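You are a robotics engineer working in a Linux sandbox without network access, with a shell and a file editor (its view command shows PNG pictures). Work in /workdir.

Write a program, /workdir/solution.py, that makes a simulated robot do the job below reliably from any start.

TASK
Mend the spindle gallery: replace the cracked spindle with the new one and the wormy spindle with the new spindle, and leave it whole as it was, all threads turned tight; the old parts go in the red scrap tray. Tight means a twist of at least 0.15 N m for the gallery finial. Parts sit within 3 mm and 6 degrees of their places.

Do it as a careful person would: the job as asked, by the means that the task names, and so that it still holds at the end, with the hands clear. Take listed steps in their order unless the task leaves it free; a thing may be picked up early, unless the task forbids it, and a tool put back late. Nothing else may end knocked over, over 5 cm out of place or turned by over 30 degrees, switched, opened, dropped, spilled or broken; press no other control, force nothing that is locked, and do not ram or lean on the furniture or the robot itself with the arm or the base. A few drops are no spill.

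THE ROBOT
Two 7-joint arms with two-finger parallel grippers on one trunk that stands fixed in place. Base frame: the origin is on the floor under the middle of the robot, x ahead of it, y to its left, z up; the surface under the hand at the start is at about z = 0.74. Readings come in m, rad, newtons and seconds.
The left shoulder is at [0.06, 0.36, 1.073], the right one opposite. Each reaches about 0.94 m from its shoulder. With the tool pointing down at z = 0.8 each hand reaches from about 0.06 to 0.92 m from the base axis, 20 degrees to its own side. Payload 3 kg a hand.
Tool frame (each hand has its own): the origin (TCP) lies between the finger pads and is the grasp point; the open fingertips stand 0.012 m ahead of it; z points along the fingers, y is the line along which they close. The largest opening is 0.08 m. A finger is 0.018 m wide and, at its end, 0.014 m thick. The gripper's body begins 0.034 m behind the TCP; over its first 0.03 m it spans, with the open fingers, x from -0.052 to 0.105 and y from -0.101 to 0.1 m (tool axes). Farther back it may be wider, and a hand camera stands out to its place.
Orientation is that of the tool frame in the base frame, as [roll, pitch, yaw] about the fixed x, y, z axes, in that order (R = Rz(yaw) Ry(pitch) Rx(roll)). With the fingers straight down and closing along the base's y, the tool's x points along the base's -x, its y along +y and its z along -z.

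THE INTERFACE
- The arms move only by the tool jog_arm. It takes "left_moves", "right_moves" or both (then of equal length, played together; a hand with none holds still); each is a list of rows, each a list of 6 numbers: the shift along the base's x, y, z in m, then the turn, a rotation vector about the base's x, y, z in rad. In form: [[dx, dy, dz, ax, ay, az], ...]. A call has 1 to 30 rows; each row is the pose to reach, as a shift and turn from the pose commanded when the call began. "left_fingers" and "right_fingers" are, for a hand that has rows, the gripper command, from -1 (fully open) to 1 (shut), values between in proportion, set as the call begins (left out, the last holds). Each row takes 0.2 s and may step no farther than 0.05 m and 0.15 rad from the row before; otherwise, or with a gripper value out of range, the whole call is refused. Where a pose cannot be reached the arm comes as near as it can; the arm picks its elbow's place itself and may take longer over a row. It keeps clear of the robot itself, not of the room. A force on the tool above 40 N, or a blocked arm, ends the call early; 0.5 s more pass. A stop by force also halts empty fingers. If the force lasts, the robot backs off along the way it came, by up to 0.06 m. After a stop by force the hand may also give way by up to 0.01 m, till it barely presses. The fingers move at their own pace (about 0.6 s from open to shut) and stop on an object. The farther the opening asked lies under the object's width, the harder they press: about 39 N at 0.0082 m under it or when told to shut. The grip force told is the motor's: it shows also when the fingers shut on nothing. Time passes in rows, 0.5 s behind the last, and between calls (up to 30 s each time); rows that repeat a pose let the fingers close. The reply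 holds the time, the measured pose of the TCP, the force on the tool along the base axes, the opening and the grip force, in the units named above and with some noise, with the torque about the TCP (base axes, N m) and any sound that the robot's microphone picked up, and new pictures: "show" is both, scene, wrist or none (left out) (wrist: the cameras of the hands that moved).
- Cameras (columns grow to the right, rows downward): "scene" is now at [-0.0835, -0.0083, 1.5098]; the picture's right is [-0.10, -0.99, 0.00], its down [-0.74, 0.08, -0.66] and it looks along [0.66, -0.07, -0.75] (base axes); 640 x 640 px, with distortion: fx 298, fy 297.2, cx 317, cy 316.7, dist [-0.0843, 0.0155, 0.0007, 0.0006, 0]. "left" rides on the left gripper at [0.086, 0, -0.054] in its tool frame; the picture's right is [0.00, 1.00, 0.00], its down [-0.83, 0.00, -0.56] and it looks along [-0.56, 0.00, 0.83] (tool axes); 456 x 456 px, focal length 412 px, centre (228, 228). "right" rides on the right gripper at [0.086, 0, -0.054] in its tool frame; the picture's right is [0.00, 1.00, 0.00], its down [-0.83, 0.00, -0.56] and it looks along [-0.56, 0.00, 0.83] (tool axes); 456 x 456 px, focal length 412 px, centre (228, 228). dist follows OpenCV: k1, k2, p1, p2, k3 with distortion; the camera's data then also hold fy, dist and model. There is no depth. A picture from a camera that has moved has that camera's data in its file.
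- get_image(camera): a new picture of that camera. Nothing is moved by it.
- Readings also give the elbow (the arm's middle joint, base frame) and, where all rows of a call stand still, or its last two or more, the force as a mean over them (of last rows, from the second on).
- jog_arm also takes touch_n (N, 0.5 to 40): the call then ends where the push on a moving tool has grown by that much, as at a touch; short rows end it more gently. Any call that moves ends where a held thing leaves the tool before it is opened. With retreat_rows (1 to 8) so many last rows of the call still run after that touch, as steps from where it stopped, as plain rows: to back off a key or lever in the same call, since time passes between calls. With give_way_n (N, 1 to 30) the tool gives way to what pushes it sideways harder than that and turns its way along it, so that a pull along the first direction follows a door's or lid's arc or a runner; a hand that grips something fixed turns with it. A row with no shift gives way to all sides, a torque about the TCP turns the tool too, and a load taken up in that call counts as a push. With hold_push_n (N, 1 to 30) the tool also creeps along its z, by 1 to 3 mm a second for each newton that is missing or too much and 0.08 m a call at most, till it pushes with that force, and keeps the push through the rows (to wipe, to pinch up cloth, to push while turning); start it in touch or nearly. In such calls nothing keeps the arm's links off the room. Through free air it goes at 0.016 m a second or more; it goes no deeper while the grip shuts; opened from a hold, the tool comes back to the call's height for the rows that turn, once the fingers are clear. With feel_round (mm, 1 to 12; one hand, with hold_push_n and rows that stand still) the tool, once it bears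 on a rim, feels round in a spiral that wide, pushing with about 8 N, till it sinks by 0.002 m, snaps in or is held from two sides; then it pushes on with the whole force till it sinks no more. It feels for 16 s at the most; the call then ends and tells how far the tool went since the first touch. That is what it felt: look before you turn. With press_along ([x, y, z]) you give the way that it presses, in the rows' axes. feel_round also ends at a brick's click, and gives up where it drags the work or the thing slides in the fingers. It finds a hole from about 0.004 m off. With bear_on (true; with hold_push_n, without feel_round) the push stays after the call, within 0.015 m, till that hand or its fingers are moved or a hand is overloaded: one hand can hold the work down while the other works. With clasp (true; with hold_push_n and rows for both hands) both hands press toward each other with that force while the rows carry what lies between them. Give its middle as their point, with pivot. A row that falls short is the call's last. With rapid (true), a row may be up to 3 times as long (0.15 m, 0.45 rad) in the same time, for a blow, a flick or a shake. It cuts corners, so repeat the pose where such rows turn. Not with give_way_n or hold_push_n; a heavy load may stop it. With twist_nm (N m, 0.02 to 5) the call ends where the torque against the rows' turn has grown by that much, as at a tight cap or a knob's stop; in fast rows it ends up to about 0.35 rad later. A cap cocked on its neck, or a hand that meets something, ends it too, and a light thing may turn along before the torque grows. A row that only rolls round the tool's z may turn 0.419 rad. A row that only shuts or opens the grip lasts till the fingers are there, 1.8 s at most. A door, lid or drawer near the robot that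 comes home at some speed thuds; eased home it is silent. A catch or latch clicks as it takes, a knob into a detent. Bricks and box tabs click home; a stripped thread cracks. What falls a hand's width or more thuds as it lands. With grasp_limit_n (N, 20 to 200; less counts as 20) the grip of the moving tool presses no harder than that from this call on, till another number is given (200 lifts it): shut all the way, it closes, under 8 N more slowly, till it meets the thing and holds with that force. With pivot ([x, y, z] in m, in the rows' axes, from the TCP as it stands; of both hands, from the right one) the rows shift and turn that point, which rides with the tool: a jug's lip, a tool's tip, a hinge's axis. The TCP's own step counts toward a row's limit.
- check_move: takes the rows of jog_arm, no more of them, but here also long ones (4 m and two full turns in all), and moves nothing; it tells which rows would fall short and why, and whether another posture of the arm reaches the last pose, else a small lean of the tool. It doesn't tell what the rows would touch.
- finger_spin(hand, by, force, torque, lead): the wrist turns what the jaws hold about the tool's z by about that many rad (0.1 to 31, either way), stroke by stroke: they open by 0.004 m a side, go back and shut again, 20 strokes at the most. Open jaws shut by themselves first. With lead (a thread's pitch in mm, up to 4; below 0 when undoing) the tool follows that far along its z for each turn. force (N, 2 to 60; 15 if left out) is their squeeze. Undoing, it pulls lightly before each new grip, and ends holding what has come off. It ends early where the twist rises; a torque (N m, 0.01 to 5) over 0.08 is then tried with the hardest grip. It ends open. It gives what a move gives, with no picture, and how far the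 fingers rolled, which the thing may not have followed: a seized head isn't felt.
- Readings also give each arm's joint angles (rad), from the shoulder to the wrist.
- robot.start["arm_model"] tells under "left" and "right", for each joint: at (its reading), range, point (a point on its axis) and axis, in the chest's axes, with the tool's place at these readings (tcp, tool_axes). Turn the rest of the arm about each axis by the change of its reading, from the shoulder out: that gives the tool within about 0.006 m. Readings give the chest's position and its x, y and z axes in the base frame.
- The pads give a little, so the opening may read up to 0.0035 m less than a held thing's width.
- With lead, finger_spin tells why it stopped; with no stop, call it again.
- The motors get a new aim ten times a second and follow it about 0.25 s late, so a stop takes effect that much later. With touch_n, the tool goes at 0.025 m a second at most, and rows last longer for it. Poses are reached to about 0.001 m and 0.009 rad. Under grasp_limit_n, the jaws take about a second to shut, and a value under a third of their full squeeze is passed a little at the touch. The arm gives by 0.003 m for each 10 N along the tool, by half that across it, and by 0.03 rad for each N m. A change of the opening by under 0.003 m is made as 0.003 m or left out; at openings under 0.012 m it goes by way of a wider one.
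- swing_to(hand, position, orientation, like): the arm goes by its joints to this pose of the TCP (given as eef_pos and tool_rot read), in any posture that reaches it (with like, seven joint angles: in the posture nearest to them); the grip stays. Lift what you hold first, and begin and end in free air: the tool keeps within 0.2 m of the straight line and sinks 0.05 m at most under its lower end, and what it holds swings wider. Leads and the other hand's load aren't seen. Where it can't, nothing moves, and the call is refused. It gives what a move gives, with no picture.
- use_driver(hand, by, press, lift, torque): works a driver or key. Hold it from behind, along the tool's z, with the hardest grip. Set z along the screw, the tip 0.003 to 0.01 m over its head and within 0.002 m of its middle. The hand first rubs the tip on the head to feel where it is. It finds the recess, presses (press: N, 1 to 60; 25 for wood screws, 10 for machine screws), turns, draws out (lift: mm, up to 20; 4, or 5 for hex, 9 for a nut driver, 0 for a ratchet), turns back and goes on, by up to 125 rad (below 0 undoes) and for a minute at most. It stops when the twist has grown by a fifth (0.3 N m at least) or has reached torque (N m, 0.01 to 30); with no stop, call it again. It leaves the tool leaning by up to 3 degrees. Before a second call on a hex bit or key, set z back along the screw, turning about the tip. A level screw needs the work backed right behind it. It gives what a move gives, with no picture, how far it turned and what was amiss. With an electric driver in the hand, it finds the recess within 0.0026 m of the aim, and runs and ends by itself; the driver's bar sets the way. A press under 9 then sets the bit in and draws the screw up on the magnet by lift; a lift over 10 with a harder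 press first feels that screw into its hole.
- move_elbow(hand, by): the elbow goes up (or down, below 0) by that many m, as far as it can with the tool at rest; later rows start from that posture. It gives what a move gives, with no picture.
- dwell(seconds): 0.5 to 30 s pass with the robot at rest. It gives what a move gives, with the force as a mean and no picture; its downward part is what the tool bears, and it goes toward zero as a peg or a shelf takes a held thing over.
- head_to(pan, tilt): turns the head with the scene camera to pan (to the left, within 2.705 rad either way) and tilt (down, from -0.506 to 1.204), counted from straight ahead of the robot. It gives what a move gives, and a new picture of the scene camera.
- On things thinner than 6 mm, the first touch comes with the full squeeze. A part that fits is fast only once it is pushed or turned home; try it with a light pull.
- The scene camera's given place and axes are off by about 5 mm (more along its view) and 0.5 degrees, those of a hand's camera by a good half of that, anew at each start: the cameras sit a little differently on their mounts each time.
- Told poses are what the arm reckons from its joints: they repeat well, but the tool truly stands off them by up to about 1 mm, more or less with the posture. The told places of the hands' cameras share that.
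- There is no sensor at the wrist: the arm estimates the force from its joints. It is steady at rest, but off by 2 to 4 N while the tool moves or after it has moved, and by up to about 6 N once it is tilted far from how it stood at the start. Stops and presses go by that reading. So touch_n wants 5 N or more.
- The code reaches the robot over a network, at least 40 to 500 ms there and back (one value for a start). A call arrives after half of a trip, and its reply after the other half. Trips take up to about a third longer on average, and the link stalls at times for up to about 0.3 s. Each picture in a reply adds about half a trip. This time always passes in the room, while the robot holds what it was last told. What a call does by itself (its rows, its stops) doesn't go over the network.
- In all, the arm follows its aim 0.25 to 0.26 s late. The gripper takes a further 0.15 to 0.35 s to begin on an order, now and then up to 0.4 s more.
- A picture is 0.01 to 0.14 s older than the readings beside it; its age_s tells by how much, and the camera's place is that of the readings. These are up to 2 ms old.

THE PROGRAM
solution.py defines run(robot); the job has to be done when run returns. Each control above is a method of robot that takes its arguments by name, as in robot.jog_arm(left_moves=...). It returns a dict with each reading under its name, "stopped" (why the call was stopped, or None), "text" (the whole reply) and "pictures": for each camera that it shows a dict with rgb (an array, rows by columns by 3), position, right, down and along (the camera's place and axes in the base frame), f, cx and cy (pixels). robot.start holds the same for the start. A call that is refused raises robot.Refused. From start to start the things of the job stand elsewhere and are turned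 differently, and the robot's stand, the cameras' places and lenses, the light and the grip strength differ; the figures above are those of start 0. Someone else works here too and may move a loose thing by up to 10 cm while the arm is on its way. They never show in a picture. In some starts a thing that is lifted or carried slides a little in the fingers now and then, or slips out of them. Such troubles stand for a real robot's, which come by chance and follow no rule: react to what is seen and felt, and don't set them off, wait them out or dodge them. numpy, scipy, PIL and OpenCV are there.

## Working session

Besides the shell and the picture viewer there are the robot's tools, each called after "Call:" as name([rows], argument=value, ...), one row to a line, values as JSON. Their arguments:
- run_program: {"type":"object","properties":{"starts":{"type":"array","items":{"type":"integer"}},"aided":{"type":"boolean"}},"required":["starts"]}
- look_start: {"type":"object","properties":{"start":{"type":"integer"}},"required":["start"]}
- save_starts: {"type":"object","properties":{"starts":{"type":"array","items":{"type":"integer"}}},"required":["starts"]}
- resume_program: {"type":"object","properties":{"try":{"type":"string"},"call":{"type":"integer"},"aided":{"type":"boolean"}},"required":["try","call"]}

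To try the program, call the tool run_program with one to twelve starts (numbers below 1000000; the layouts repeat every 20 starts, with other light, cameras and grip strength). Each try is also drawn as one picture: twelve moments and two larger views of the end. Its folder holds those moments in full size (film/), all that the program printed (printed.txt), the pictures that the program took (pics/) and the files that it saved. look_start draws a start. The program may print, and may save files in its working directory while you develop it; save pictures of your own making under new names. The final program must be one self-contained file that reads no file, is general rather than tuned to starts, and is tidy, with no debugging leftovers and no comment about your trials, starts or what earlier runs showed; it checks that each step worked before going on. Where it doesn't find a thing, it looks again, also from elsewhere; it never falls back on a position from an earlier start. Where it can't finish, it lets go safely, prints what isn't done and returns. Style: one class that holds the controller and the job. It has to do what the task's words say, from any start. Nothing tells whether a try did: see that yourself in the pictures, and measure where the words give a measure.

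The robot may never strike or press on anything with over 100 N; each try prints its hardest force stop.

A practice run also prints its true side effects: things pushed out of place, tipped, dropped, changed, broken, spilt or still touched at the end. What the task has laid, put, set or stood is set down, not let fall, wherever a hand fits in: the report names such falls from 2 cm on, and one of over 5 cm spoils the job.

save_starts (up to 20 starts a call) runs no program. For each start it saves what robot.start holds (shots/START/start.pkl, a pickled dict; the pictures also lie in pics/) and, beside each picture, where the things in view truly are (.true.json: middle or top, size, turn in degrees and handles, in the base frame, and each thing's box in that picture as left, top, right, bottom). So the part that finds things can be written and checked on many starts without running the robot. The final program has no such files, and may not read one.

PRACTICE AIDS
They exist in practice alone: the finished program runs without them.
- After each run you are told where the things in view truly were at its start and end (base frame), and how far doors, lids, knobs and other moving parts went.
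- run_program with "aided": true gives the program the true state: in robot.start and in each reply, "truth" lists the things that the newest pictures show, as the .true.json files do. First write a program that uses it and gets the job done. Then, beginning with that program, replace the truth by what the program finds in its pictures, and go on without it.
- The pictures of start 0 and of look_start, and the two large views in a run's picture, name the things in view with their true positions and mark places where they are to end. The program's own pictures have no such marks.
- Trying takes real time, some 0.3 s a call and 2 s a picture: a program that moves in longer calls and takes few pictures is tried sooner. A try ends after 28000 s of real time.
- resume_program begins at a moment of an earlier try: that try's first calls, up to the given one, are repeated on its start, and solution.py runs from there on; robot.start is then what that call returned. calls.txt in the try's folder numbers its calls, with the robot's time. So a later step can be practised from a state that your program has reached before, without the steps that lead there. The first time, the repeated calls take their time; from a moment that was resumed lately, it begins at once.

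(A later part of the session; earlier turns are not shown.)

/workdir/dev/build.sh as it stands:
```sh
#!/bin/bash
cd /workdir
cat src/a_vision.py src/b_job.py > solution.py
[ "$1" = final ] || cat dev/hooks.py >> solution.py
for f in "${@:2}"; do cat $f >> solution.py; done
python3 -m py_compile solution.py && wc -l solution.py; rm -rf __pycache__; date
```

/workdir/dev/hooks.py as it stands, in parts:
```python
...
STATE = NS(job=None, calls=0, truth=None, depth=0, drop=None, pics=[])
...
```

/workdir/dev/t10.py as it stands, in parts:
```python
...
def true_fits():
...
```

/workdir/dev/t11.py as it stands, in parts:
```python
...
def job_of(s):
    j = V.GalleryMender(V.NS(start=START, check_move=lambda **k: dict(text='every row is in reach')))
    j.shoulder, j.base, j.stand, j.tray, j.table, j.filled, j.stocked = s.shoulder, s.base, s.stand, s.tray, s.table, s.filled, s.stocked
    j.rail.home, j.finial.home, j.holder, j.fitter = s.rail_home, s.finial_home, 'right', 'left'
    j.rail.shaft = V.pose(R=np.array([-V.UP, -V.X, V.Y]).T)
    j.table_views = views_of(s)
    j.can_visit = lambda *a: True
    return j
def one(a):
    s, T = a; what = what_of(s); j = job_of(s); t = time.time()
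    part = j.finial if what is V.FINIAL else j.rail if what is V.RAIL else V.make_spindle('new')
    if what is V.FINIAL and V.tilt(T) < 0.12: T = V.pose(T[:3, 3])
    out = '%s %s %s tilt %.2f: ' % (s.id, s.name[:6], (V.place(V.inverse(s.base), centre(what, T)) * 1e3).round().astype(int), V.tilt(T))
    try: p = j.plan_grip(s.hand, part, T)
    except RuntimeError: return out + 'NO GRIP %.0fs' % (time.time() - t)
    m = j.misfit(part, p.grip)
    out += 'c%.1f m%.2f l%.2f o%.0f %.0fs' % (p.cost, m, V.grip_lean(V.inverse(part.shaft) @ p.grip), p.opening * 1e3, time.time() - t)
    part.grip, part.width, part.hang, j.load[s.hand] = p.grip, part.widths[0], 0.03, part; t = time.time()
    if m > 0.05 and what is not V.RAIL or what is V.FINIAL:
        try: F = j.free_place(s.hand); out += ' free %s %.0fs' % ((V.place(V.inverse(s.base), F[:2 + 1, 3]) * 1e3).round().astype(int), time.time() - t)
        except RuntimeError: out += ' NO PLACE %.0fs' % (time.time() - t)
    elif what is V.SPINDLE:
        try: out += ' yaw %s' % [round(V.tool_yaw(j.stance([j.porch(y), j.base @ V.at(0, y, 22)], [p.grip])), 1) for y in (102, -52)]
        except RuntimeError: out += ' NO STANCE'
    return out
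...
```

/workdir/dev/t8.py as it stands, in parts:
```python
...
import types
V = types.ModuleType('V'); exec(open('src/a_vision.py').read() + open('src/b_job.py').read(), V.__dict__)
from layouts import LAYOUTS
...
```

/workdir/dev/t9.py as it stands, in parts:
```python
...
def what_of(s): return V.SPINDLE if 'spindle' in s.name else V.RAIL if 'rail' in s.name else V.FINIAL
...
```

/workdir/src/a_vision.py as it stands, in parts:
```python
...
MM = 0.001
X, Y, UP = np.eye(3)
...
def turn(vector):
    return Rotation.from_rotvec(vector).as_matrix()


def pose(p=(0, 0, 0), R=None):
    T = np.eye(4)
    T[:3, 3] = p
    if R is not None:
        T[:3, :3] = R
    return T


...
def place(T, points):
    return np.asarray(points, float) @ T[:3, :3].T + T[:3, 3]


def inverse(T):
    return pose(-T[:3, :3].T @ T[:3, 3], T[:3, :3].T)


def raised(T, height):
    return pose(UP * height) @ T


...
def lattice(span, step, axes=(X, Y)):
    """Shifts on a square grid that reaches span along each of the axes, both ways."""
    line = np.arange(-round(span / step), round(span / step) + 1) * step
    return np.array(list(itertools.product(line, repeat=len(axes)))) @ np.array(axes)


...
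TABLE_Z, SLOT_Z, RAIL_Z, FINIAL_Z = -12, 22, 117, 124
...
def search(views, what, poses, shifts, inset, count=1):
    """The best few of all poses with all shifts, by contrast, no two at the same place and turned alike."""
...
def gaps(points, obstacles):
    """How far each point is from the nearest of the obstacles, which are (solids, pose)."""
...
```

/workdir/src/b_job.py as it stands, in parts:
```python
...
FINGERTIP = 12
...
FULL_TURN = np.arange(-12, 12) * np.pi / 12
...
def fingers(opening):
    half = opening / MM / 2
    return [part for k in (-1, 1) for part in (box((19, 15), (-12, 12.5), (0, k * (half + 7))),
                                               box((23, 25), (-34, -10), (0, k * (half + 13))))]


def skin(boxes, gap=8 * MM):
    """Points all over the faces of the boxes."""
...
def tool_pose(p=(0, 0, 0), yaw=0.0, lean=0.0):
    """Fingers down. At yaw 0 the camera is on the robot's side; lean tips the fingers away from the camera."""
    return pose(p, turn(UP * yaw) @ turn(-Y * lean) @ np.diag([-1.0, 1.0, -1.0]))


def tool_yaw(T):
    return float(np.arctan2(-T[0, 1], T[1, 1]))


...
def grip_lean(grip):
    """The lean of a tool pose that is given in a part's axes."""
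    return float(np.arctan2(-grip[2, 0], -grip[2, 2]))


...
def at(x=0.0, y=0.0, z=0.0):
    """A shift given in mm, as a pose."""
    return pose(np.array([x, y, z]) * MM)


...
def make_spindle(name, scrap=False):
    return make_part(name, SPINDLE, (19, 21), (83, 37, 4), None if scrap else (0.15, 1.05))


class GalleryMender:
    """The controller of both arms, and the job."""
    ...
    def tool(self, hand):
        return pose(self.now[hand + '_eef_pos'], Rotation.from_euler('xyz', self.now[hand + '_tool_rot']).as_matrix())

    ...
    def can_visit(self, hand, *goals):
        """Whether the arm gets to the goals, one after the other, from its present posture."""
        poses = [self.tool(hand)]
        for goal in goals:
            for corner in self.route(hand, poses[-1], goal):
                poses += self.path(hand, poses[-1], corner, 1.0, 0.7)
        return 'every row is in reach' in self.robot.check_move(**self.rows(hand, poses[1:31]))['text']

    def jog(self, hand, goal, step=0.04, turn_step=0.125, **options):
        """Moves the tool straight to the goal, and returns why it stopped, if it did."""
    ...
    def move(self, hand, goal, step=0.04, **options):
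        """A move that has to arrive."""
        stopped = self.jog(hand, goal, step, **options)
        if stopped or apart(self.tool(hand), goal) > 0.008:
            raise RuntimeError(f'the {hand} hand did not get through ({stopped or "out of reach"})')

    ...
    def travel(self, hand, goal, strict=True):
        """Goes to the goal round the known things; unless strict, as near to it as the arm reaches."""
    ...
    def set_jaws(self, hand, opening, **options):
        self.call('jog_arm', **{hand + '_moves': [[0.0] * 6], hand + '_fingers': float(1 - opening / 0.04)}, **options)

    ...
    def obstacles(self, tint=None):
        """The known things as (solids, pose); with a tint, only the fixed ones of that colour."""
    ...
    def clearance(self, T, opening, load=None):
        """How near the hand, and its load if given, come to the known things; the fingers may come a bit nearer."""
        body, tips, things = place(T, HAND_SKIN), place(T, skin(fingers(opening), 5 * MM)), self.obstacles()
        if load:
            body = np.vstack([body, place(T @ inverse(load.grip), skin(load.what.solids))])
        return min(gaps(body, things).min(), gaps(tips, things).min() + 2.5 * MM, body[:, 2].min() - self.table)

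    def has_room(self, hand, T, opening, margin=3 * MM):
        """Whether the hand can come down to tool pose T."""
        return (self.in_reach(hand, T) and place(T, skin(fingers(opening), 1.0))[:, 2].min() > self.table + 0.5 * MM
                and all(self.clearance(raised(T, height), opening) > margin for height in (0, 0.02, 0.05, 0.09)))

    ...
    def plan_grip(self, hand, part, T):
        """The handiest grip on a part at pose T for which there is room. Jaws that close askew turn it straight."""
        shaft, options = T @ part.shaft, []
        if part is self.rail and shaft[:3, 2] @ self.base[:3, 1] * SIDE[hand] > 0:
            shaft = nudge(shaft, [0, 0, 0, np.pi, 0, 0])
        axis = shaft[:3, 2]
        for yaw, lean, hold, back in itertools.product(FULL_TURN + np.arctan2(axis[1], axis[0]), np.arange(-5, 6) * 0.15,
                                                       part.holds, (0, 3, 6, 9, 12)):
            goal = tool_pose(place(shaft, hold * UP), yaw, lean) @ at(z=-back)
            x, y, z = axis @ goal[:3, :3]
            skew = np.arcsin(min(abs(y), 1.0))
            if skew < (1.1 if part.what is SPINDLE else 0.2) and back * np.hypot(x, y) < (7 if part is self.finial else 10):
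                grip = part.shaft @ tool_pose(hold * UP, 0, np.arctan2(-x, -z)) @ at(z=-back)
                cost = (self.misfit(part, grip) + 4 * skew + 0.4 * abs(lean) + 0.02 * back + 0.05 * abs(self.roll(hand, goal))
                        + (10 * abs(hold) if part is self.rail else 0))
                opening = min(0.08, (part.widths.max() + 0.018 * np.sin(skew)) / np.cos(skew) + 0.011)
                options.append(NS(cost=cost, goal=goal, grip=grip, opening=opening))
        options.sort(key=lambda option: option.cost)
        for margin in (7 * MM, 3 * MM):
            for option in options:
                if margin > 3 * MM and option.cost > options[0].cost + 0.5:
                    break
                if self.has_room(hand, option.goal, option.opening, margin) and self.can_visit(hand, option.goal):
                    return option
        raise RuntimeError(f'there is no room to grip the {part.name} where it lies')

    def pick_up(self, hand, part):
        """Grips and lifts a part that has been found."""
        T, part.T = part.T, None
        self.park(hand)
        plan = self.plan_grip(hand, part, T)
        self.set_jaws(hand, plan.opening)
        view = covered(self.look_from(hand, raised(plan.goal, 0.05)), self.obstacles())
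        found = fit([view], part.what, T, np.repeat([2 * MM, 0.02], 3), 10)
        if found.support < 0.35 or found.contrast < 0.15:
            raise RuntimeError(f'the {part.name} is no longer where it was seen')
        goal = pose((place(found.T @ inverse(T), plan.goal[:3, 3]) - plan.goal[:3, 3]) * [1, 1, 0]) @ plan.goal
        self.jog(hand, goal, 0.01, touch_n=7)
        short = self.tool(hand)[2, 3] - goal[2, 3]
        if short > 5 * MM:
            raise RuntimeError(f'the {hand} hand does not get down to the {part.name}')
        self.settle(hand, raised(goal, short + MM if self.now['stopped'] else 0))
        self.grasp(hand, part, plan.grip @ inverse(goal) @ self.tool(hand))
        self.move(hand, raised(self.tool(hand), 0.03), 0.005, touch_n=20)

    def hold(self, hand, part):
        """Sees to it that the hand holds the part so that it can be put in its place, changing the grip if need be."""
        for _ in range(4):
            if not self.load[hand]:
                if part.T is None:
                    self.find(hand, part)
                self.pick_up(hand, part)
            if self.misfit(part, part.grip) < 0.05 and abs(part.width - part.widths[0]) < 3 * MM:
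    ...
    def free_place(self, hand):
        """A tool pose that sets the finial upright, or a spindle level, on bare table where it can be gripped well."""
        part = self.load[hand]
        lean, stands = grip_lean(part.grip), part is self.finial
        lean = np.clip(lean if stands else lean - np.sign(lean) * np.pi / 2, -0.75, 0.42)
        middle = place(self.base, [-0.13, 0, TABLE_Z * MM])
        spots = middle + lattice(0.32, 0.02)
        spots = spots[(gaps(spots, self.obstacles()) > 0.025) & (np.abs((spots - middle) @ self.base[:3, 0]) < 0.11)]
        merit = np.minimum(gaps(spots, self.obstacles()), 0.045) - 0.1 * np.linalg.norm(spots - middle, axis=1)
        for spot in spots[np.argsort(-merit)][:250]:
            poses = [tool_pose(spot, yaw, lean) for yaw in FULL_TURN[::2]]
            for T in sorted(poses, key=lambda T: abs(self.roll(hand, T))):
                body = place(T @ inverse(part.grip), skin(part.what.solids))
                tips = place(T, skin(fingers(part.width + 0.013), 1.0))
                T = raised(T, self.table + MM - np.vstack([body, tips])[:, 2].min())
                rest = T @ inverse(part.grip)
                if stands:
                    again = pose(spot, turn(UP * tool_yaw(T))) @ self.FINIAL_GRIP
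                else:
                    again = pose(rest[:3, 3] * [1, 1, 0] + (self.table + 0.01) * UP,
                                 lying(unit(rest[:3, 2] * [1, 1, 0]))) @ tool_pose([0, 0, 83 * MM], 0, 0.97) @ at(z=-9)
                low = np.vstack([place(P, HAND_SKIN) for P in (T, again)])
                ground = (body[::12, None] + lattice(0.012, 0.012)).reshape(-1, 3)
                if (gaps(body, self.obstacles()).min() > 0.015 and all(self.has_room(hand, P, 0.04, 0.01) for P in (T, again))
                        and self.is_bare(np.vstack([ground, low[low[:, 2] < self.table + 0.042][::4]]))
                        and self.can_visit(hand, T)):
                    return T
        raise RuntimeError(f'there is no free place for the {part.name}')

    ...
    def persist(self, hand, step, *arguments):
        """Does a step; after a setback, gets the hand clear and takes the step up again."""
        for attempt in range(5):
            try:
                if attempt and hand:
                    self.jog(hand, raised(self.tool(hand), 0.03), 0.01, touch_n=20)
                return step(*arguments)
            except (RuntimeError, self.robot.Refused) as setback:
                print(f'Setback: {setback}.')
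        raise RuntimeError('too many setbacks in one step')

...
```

```bash
cd /workdir && sed -i "1s/.*/exec(open('dev\/t10.py').read().split('\\\\nif __name__')[0])/" dev/t11.py && head -1 dev/t11.py && time OMP_NUM_THREADS=1 timeout 560 python3 dev/t11.py . 
```

```text
exec(open('dev/t10.py').read().split('\nif __name__')[0])
60.0 cracke [-88 107   2] tilt 1.64: c3.6 m1.40 l1.65 o46 3s free [-110  280    2] 4s
60.2 wormy  [-84 -49  22] tilt 1.23: c0.3 m0.00 l0.93 o32 0s yaw [-0.0, -0.0]
60.3 new sp [-121   57   -1] tilt 1.59: c0.7 m0.54 l1.59 o32 0s free [-90 240   5] 3s
60.4 top ra [  61 -271    6] tilt 2.14: c0.0 m0.00 l1.57 o45 0s
61.0 finial [-34 -10  20] tilt 0.92: NO GRIP 1s
61.1 cracke [-74  -5   0] tilt 1.59: c1.7 m0.24 l1.29 o38 0s free [-230   40    8] 1s
61.2 new sp [-52 119  16] tilt 1.13: c1.2 m1.03 l1.28 o32 1s free [-70 240   4] 2s
61.3 wormy  [-165  -66    4] tilt 1.60: c1.4 m0.90 l1.15 o32 1s NO PLACE 14s
61.5 top ra [   1 -348    9] tilt 3.06: c0.0 m0.00 l1.49 o45 0s
62.0 finial [-133   56    4] tilt 0.00: c0.2 m0.00 l-0.00 o37 0s free [-230  100    3] 0s
63.0 finial [-189  -20    7] tilt 0.00: c0.2 m0.00 l-0.00 o37 0s free [-130 -160    6] 0s
63.1 cracke [-83  -6  -2] tilt 1.59: NO GRIP 5s
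63.2 new sp [-204  167   11] tilt 1.88: c0.7 m0.08 l1.13 o32 0s free [-170 -200    8] 1s
63.3 wormy  [-85 -32  22] tilt 1.24: c0.4 m0.04 l1.09 o32 0s yaw [-0.0, -0.0]
63.4 new sp [-60  83  -1] tilt 1.59: NO GRIP 5s
63.5 top ra [-108 -245   -5] tilt 3.14: c0.2 m0.00 l1.57 o45 0s
64.0 cracke [-159   38   -1] tilt 1.59: c0.5 m0.24 l1.29 o32 0s free [-210   60    5] 1s
64.1 new sp [-100   65   -1] tilt 1.60: c2.2 m0.85 l1.90 o38 1s free [-230   20    8] 2s
64.2 wormy  [-203 -123    3] tilt 1.59: NO GRIP 9s
64.3 new sp [-76  70  -2] tilt 1.60: c5.5 m2.17 l1.76 o59 3s free [-90 240   3] 3s
64.4 top ra [   2 -295   65] tilt 2.75: c0.1 m0.02 l1.18 o45 0s
67.0 finial [-99  16  -2] tilt 2.07: c2.2 m2.05 l2.07 o37 0s free [-110 -240    7] 3s
67.1 cracke [-68  22  -3] tilt 1.59: NO GRIP 4s
67.2 new sp [-81  40   6] tilt 1.36: c1.1 m0.76 l1.81 o32 1s free [-90 300   3] 7s
67.3 wormy  [-138  -48    2] tilt 1.59: c1.6 m1.19 l1.44 o32 1s free [-90 240   8] 1s
67.4 new sp [-147   30   16] tilt 1.08: c0.1 m0.03 l1.08 o32 0s yaw [-0.0, -0.0]
67.5 top ra [ -66 -285   -5] tilt 3.12: c0.2 m0.00 l1.57 o45 0s
68.0 finial [-124   25    4] tilt 0.00: c0.3 m0.00 l-0.00 o37 0s free [-170   20    3] 1s
68.1 cracke [ 67 107  14] tilt 2.01: c1.1 m0.81 l1.86 o32 0s free [-70 300   5] 8s
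68.2 new sp [-44 121  17] tilt 1.09: c1.5 m1.14 l1.39 o32 2s free [-90 240   8] 3s
68.4 new sp [-101   18   -1] tilt 1.59: c3.4 m0.90 l1.15 o46 1s free [-70 240   8] 2s
68.5 top ra [  -2 -412   -5] tilt 3.10: c0.2 m0.00 l1.57 o45 0s
69.0 finial [-61   0   4] tilt 0.00: c0.7 m0.28 l0.30 o37 2s free [-150    0    5] 0s
69.1 cracke [-143   27   -1] tilt 1.59: c0.5 m0.24 l1.29 o32 0s free [-170   20    5] 1s
69.2 new sp [-69  40   5] tilt 1.43: c1.6 m1.33 l1.58 o32 1s free [-170  -20    8] 2s
69.3 wormy  [-120  -16    0] tilt 1.58: c0.6 m0.23 l1.28 o32 0s free [-190   20    5] 2s
69.4 new sp [-196   53    0] tilt 1.59: c0.4 m0.09 l1.14 o32 0s free [-230   20    5] 4s
69.5 top ra [   6 -376   -6] tilt 3.14: c0.2 m0.00 l1.57 o45 0s
70.0 cracke [-130   85   -1] tilt 1.59: c3.2 m2.00 l1.59 o38 2s free [-111  280    2] 5s
70.2 wormy  [-42  90  18] tilt 1.09: c1.7 m1.29 l1.54 o32 2s free [-170   40    8] 1s
70.3 new sp [-85  38   3] tilt 1.70: c2.2 m2.11 l1.70 o32 1s free [-230  120    3] 6s
70.4 top ra [  75 -250    5] tilt 1.57: c0.1 m0.00 l1.87 o45 0s
71.0 finial [-105   13    3] tilt 0.00: c0.2 m0.00 l-0.00 o37 0s free [-150   20    3] 0s
71.1 cracke [-77  10  -2] tilt 1.59: c3.9 m1.49 l1.74 o46 2s free [-89 280   8] 6s
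71.2 new sp [116  69  -1] tilt 1.59: c3.8 m1.30 l-1.15 o46 0s free [-50 240   8] 3s
71.3 wormy  [-202 -128    2] tilt 1.59: c0.5 m0.24 l1.29 o32 0s free [-210   60    5] 1s
71.4 new sp [-81 111  -1] tilt 1.59: c2.0 m1.64 l1.89 o32 1s free [-170   40    8] 1s
71.5 top ra [  94 -181   -5] tilt 0.01: c0.3 m0.00 l1.87 o45 0s
real	1m15.577s
user	2m27.593s
sys	0m0.922s
```

```bash
cd /workdir && python3 - <<'EOF'
s = open('src/b_job.py').read()
def sub(a, b):
    global s
    assert s.count(a) == 1, (a, s.count(a))
    s = s.replace(a, b)
sub('''                    return option
        raise RuntimeError(f'there is no room to grip the {part.name} where it lies')
''', '''                    return option
        return None

    def plan_drag(self, hand, part, T):
        """Tool poses between which the shut fingers drag a part at pose T into the open."""
        itself, tips, drags = [(part.what.solids, T)], skin(fingers(0.0), 5 * MM), []
        for hold, angle, lift in itertools.product(part.holds, FULL_TURN, (-6 * MM, 4.5 * MM)):
            point, way = place(T @ part.shaft, hold * UP) + lift * UP, turn(UP * angle) @ X
            track = point + np.outer(np.arange(0.015, 0.08, 0.01), way)
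            room = gaps(track * [1, 1, 0] + (self.table + 0.011) * UP, self.obstacles())
            drags.append((np.minimum(room, 0.05).sum() - lift, point - (part.widths[0] / 2 + 0.015) * way, way))
        for _, point, way in sorted(drags, key=lambda drag: -drag[0])[:len(drags) // 3]:
            for lean, yaw in itertools.product((0.0, 0.3, -0.3, -0.6), FULL_TURN[::2]):
                start = tool_pose(point, yaw, lean) @ at(z=-FINGERTIP)
                start = raised(start, point[2] - place(start, tips)[:, 2].min())
                goal = pose(0.065 * way) @ start
                if (gaps(place(start, tips), itself).min() > MM and self.has_room(hand, start, 0.0)
                        and self.has_room(hand, goal, 0.0) and self.can_visit(hand, start)):
                    return start, goal
        raise RuntimeError(f'there is no getting at the {part.name} where it lies')

    def drag_clear(self, hand, part, T):
        start, goal = self.plan_drag(hand, part, T)
        self.set_jaws(hand, 0.0)
        self.travel(hand, raised(start, 0.04))
        self.jog(hand, start, 0.01, touch_n=6)
        self.jog(hand, pose(goal[:3, 3] - start[:3, 3]) @ raised(self.tool(hand), MM), 0.004, touch_n=8)
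        self.move(hand, raised(self.tool(hand), 0.05))
''')
sub('''        plan = self.plan_grip(hand, part, T)
''', '''        plan = self.plan_grip(hand, part, T)
        if not plan:
            self.drag_clear(hand, part, T)
            raise RuntimeError(f'the {part.name} had to be dragged into the open')
''')
sub('''        middle = place(self.base, [-0.13, 0, TABLE_Z * MM])
        spots = middle + lattice(0.32, 0.02)
''', '''        middle = place(self.base, [-0.12, 0, TABLE_Z * MM])
        spots = middle + lattice(0.26, 0.02)
''')
sub("for attempt in range(5):", "for attempt in range(6):")
open('src/b_job.py', 'w').write(s)
t = open('dev/t11.py').read()
t = t.replace('''    try: p = j.plan_grip(s.hand, part, T)
    except RuntimeError: return out + 'NO GRIP %.0fs' % (time.time() - t)
''', '''    p = j.plan_grip(s.hand, part, T)
    if not p or len(sys.argv) > 2:
        try: a, b = j.plan_drag(s.hand, part, T)
        except RuntimeError: return out + 'NO DRAG %.0fs' % (time.time() - t)
        return out + 'drag %s %s yaw %.1f lean %.1f %.0fs' % (*[(V.place(V.inverse(s.base), P[:3, 3]) * 1e3).round() for P in (a, b)], V.tool_yaw(a), V.grip_lean(a), time.time() - t)
''')
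open('dev/t11.py', 'w').write(t)
EOF
time OMP_NUM_THREADS=1 timeout 560 python3 dev/t11.py '61.0|63.1|63.4|64.2|67.1|64.3|71.1|60.0|71.2|68.2' d;  OMP_NUM_THREADS=1 timeout 560 python3 dev/t11.py 'new|fin' | grep -v yaw | cut -d: -f2 | awk '{print $2, $6, $7, $8, $9, $10, $11}' | tr '\n' ';'
```

```text
60.0 cracke [-88 107   2] tilt 1.64: NO DRAG 4s
61.0 finial [-34 -10  20] tilt 0.92: NO DRAG 1s
63.1 cracke [-83  -6  -2] tilt 1.59: NO DRAG 5s
63.4 new sp [-60  83  -1] tilt 1.59: drag [-38.  90.  18.] [-103.   90.   18.] yaw -0.0 lean 0.3 5s
64.2 wormy  [-203 -123    3] tilt 1.59: drag [-175. -163.    8.] [-240. -163.    8.] yaw -3.1 lean -0.0 9s
64.3 new sp [-76  70  -2] tilt 1.60: NO DRAG 4s
67.1 cracke [-68  22  -3] tilt 1.59: NO DRAG 4s
68.2 new sp [-44 121  17] tilt 1.09: NO DRAG 2s
71.1 cracke [-77  10  -2] tilt 1.59: NO DRAG 3s
71.2 new sp [116  69  -1] tilt 1.59: NO DRAG 1s
m0.54 free [-80 240 5] 2s ;DRAG      ;m1.03 free [-80 240 4] 1s ;m0.00 free [-140 -180 3] 1s ;m0.00 free [-120 -180 6] 1s ;m0.08 free [-180 -200 8] 1s ;m0.85 NO PLACE 7s   ;m2.17 free [-220 240 3] 2s ;m2.05 free [-100 -240 7] 2s ;m0.76 NO PLACE 5s   ;m0.00 free [-160 20 3] 1s ;m1.14 free [-180 40 8] 1s ;m0.90 free [-80 220 8] 2s ;m0.28 free [-140 -20 5] 1s ;m1.33 free [-200 60 8] 5s ;m0.09 free [-220 60 5] 4s ;m2.11 free [-61 240 3] 6s ;m0.00 free [-140 20 3] 0s ;m1.30 free [-80 240 8] 2s ;m1.64 free [-220 240 8] 3s ;
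real	0m20.130s
user	0m38.589s
sys	0m0.274s
```

```bash
cd /workdir && cat > dev/t12.py <<'EOF'
exec(open('dev/t11.py').read().split('\nif __name__')[0])
def why(a):
    s, T = a; what = what_of(s); j = job_of(s); part = j.finial if what is V.FINIAL else V.make_spindle('new')
    itself, tips = [(part.what.solids, T)], V.skin(V.fingers(0.0), 5 * MM); ok = []
    for hold, angle, lift, off in itertools.product(part.holds, V.FULL_TURN[::2], (-6 * MM, 4.5 * MM), (0.013, 0.019)):
        point, way = V.place(T, hold * V.UP) + lift * V.UP, V.turn(V.UP * angle) @ V.X
        point = point - (part.widths[0] / 2 + off) * way
        for lean, yaw in itertools.product((0.0, 0.15, 0.3, 0.45, -0.3, -0.6), V.FULL_TURN):
            start = V.tool_pose(point, yaw, lean) @ V.at(z=-12)
            start = V.raised(start, point[2] - V.place(start, tips)[:, 2].min())
            if V.gaps(V.place(start, tips), itself).min() > MM and j.has_room(s.hand, start, 0.0):
                n = 0
                while n < 7 and j.clearance(V.pose(0.01 * (n + 1) * way) @ start, 0.0) > 0.003: n += 1
                ok.append((round(np.degrees(angle)), n, round(hold * 1e3), lean))
    best = {}
    for o in ok: best[o[0]] = max(best.get(o[0], (0,)), o[1:])
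    L = V.inverse(s.base) @ T
    return '%s %s %s %s' % (s.id, (L[:3, 3] * 1e3).round(), (V.place(L, [0, 0, .088]) * 1e3).round(), ' '.join('%d:%s' % (k, '/'.join(map(str, v))) for k, v in sorted(best.items())))
todo = [(s, T) for s, T in true_fits() if re.search(sys.argv[1], s.id + s.name)]
with Pool(2) as P:
    for r in P.imap(why, todo): print(r, flush=True)
EOF
time OMP_NUM_THREADS=1 timeout 560 python3 dev/t12.py '61.0|63.1|63.4|67.1|64.3|71.1'
```

```text
61.0 [-46.  -8.  11.] [ 24. -17.  64.] -90:1/5/0.45 -60:3/5/0.45 -30:3/5/0.45 0:3/5/0.45 30:3/5/0.45 60:3/5/0.45 90:0/5/0.45
63.1 [-96.  36.  -1.] [-71. -49.  -2.] -180:4/37/0.3 -150:4/83/0.3 -90:0/4/0.15
63.4 [-55. 127.  -0.] [-65.  39.  -2.] -180:2/37/-0.6 -90:4/4/-0.6 -60:6/4/-0.6 -30:6/83/0.45 0:5/83/0.45 30:6/37/0.3 60:4/83/0.45 150:7/4/-0.6
64.3 [-85. 113.  -1.] [-67.  26.  -3.] -180:7/83/0.45 -150:7/83/0.45 -90:7/4/-0.6 -60:6/4/-0.6 -30:7/37/0.45 0:7/37/-0.6 30:7/37/0.45 60:7/83/0.45 90:0/83/-0.6 150:7/83/0.45
67.1 [-68.  66.  -2.] [-67. -22.  -4.] -180:2/83/0.45 -90:1/4/0.0 -30:4/4/0.15 0:4/37/0.15 30:4/4/0.15 150:2/83/0.45
71.1 [-94.  50.  -1.] [-59. -30.  -3.] -180:7/37/0.45 -150:7/37/0.3 -90:0/4/0.0 -30:1/37/-0.6 0:6/37/0.45 30:6/37/0.3 60:4/83/0.3
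real	1m10.109s
user	2m2.352s
sys	0m0.191s
```

```bash
cd /workdir && python3 - <<'EOF'
import re
s = open('src/b_job.py').read()
a, b = s.index("    def plan_drag("), s.index("    def drag_clear(")
s = s[:a] + '''    def plan_drag(self, hand, part, T):
        """The tool pose from which the shut fingers drag a part at pose T into the open, and their shift."""
        itself, tips, drags = [(part.what.solids, T)], skin(fingers(0.0), 5 * MM), []
        for hold, angle, length in itertools.product(part.holds[:3], FULL_TURN[::2], (0.06, 0.04, 0.025)):
            point, way = place(T @ part.shaft, hold * UP), turn(UP * angle) @ X
            before, after = gaps(point + np.outer([0, length], way) + 0.05 * UP, self.obstacles())
            if after > before + 0.005 and gaps(point + np.outer([length], way), self.obstacles())[0] > 0.01:
                drags += [(after - before, point - (part.widths[0] / 2 + back) * way + lift * UP, length * way)
                          for lift in (-6 * MM, 4.5 * MM) for back in (13 * MM, 19 * MM)]
        for _, point, shift in sorted(drags, key=lambda drag: -drag[0]):
            for lean, yaw in itertools.product((0.0, 0.15, 0.3, 0.45, -0.3, -0.6), FULL_TURN):
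                start = tool_pose(point, yaw, lean) @ at(z=-FINGERTIP)
                start = raised(start, point[2] - place(start, tips)[:, 2].min())
                if (gaps(place(start, tips), itself).min() > MM and self.has_room(hand, start, 0.0)
                        and all(self.has_room(hand, pose(k * shift) @ start, 0.0) for k in (1.0, 0.5))
                        and self.can_visit(hand, start)):
                    return start, shift
        raise RuntimeError(f'there is no getting at the {part.name} where it lies')

''' + s[b:]
s = s.replace("start, goal = self.plan_drag(hand, part, T)", "start, shift = self.plan_drag(hand, part, T)")
s = s.replace("pose(goal[:3, 3] - start[:3, 3]) @ raised(self.tool(hand), MM)", "pose(shift + MM * UP) @ self.tool(hand)")
open('src/b_job.py', 'w').write(s)
t = open('dev/t11.py').read().replace("for P in (a, b)]", "for P in (a, V.pose(b) @ a)]")
open('dev/t11.py', 'w').write(t)
EOF
time OMP_NUM_THREADS=1 timeout 560 python3 dev/t11.py '61.0|63.1|63.4|64.2|67.1|64.3|71.1|60.0|71.2|68.2' d
```

```text
60.0 cracke [-88 107   2] tilt 1.64: NO DRAG 17s
61.0 finial [-34 -10  20] tilt 0.92: NO DRAG 3s
63.1 cracke [-83  -6  -2] tilt 1.59: NO DRAG 12s
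63.4 new sp [-60  83  -1] tilt 1.59: drag [-38. 109.  20.] [-72. 129.  20.] yaw -3.1 lean -0.6 8s
64.2 wormy  [-203 -123    3] tilt 1.59: drag [-232. -117.   20.] [-172. -117.   20.] yaw -3.1 lean -0.0 11s
64.3 new sp [-76  70  -2] tilt 1.60: drag [-45.  31.  17.] [-105.   31.   17.] yaw -0.0 lean 0.5 4s
67.1 cracke [-68  22  -3] tilt 1.59: NO DRAG 7s
68.2 new sp [-44 121  17] tilt 1.09: NO DRAG 20s
71.1 cracke [-77  10  -2] tilt 1.59: NO DRAG 2s
71.2 new sp [116  69  -1] tilt 1.59: drag [105. 119.  17.] [157.  89.  17.] yaw -0.0 lean 0.3 3s
real	0m49.104s
user	1m28.873s
sys	0m0.317s
```

```bash
cd /workdir && python3 - <<'EOF'
s = open('src/b_job.py').read()
a = '''            before, after = gaps(point + np.outer([0, length], way) + 0.05 * UP, self.obstacles())
            if after > before + 0.005 and gaps(point + np.outer([length], way), self.obstacles())[0] > 0.01:
                drags += [(after - before, point - (part.widths[0] / 2 + back) * way + lift * UP, length * way)
'''
assert a in s
s = s.replace(a, '''            ends = point + np.outer([0, length], way)
            low, high = (gaps(ends + height * UP, self.obstacles()) for height in (0.0, 0.12))
            gain = np.diff(np.minimum(high, 0.13) + 0.5 * np.minimum(low, 0.03))[0]
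            if gain > 0.004 and low[1] > 0.006:
                drags += [(gain, point - (part.widths[0] / 2 + back) * way + lift * UP, length * way)
''')
open('src/b_job.py', 'w').write(s)
EOF
time OMP_NUM_THREADS=1 timeout 560 python3 dev/t11.py '61.0|63.1|63.4|64.2|67.1|64.3|71.1|60.0|71.2|68.2' d
```

```text
60.0 cracke [-88 107   2] tilt 1.64: NO DRAG 21s
61.0 finial [-34 -10  20] tilt 0.92: NO DRAG 3s
63.1 cracke [-83  -6  -2] tilt 1.59: drag [-49. -44.  18.] [-74. -44.  18.] yaw -0.0 lean 0.5 6s
63.4 new sp [-60  83  -1] tilt 1.59: drag [-38. 109.  20.] [-90. 139.  20.] yaw -3.1 lean -0.6 7s
64.2 wormy  [-203 -123    3] tilt 1.59: drag [-168. -163.   21.] [-228. -163.   21.] yaw -3.1 lean 0.3 13s
64.3 new sp [-76  70  -2] tilt 1.60: drag [-45.  31.  17.] [-105.   31.   17.] yaw -0.0 lean 0.5 4s
67.1 cracke [-68  22  -3] tilt 1.59: NO DRAG 17s
68.2 new sp [-44 121  17] tilt 1.09: NO DRAG 21s
71.1 cracke [-77  10  -2] tilt 1.59: drag [-56.  15.  18.] [-96.  15.  18.] yaw 0.3 lean 0.5 3s
71.2 new sp [116  69  -1] tilt 1.59: drag [116. 131.   7.] [145.  79.   7.] yaw 2.6 lean -0.3 14s
real	0m58.993s
user	1m47.970s
sys	0m0.260s
```

```bash
cd /workdir && cat > dev/x_force.py <<'EOF'

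_persist = GalleryMender.persist
def _p(self, hand, step, *a):
    STATE.step = step.__name__ + (str(a[1]) if len(a) > 1 else '')
    return _persist(self, hand, step, *a)
GalleryMender.persist = _p
_run = run
def run(robot):
    rng = np.random.default_rng(int(np.asarray(robot.start['pictures']['scene']['rgb']).sum()))
    reach = {'remove_finial': 0.25, 'remove_rail': 0.6, 'scrap_spindle102': 0.2, 'fit_spindle102': 0.25, 'scrap_spindle-52': 0.2, 'fit_spindle-52': 0.35, 'refit_rail': 0.7, 'refit_finial': 0.35}
    plan = {k: [rng.uniform(0.02, reach[k])] for k in rng.choice(list(reach), 3, replace=False)}
    print('plan', {str(k): round(v[0], 2) for k, v in plan.items()})
    STATE.drop = lambda part: plan.get(STATE.step)
    _run(robot)
EOF
dev/build.sh dev dev/x_force.py; cat dev/lg.sh
```

```text
1619 solution.py
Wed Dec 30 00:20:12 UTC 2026
#!/bin/bash
# lg.sh run from-regex count [occurrence] [keep-regex for truth]
f=$(ls -d runs/*$1* | tail -1)/log.txt
awk -v pat="$2" -v k="${4:-1}" '$0 ~ pat {c++} c>=k' $f | python3 -c "
import sys,re
keep=sys.argv[1]
for l in sys.stdin:
    l=l.rstrip()
    if ' pic ' in l or l.startswith(' END'):
        a,_,b=l.partition('|' if '|' in l else 'END')
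        l=a+'| '+';'.join(x for x in b.split(';') if re.search(keep,x))
    l=re.sub(r'\[-1.5708.*?\]|\[-3.1416.*?\]','',l); l=re.sub(r' q \[.*?\]','' if len(sys.argv)<3 else r'\g<0>',l); l=re.sub(r'(?<![0-9])0\.','.',l).replace('  ',' ').replace('jog_ ','').replace(\"'\",'')
    print(l[:260])
" "${5:-finial}" $6 2>/dev/null | head -$3
```

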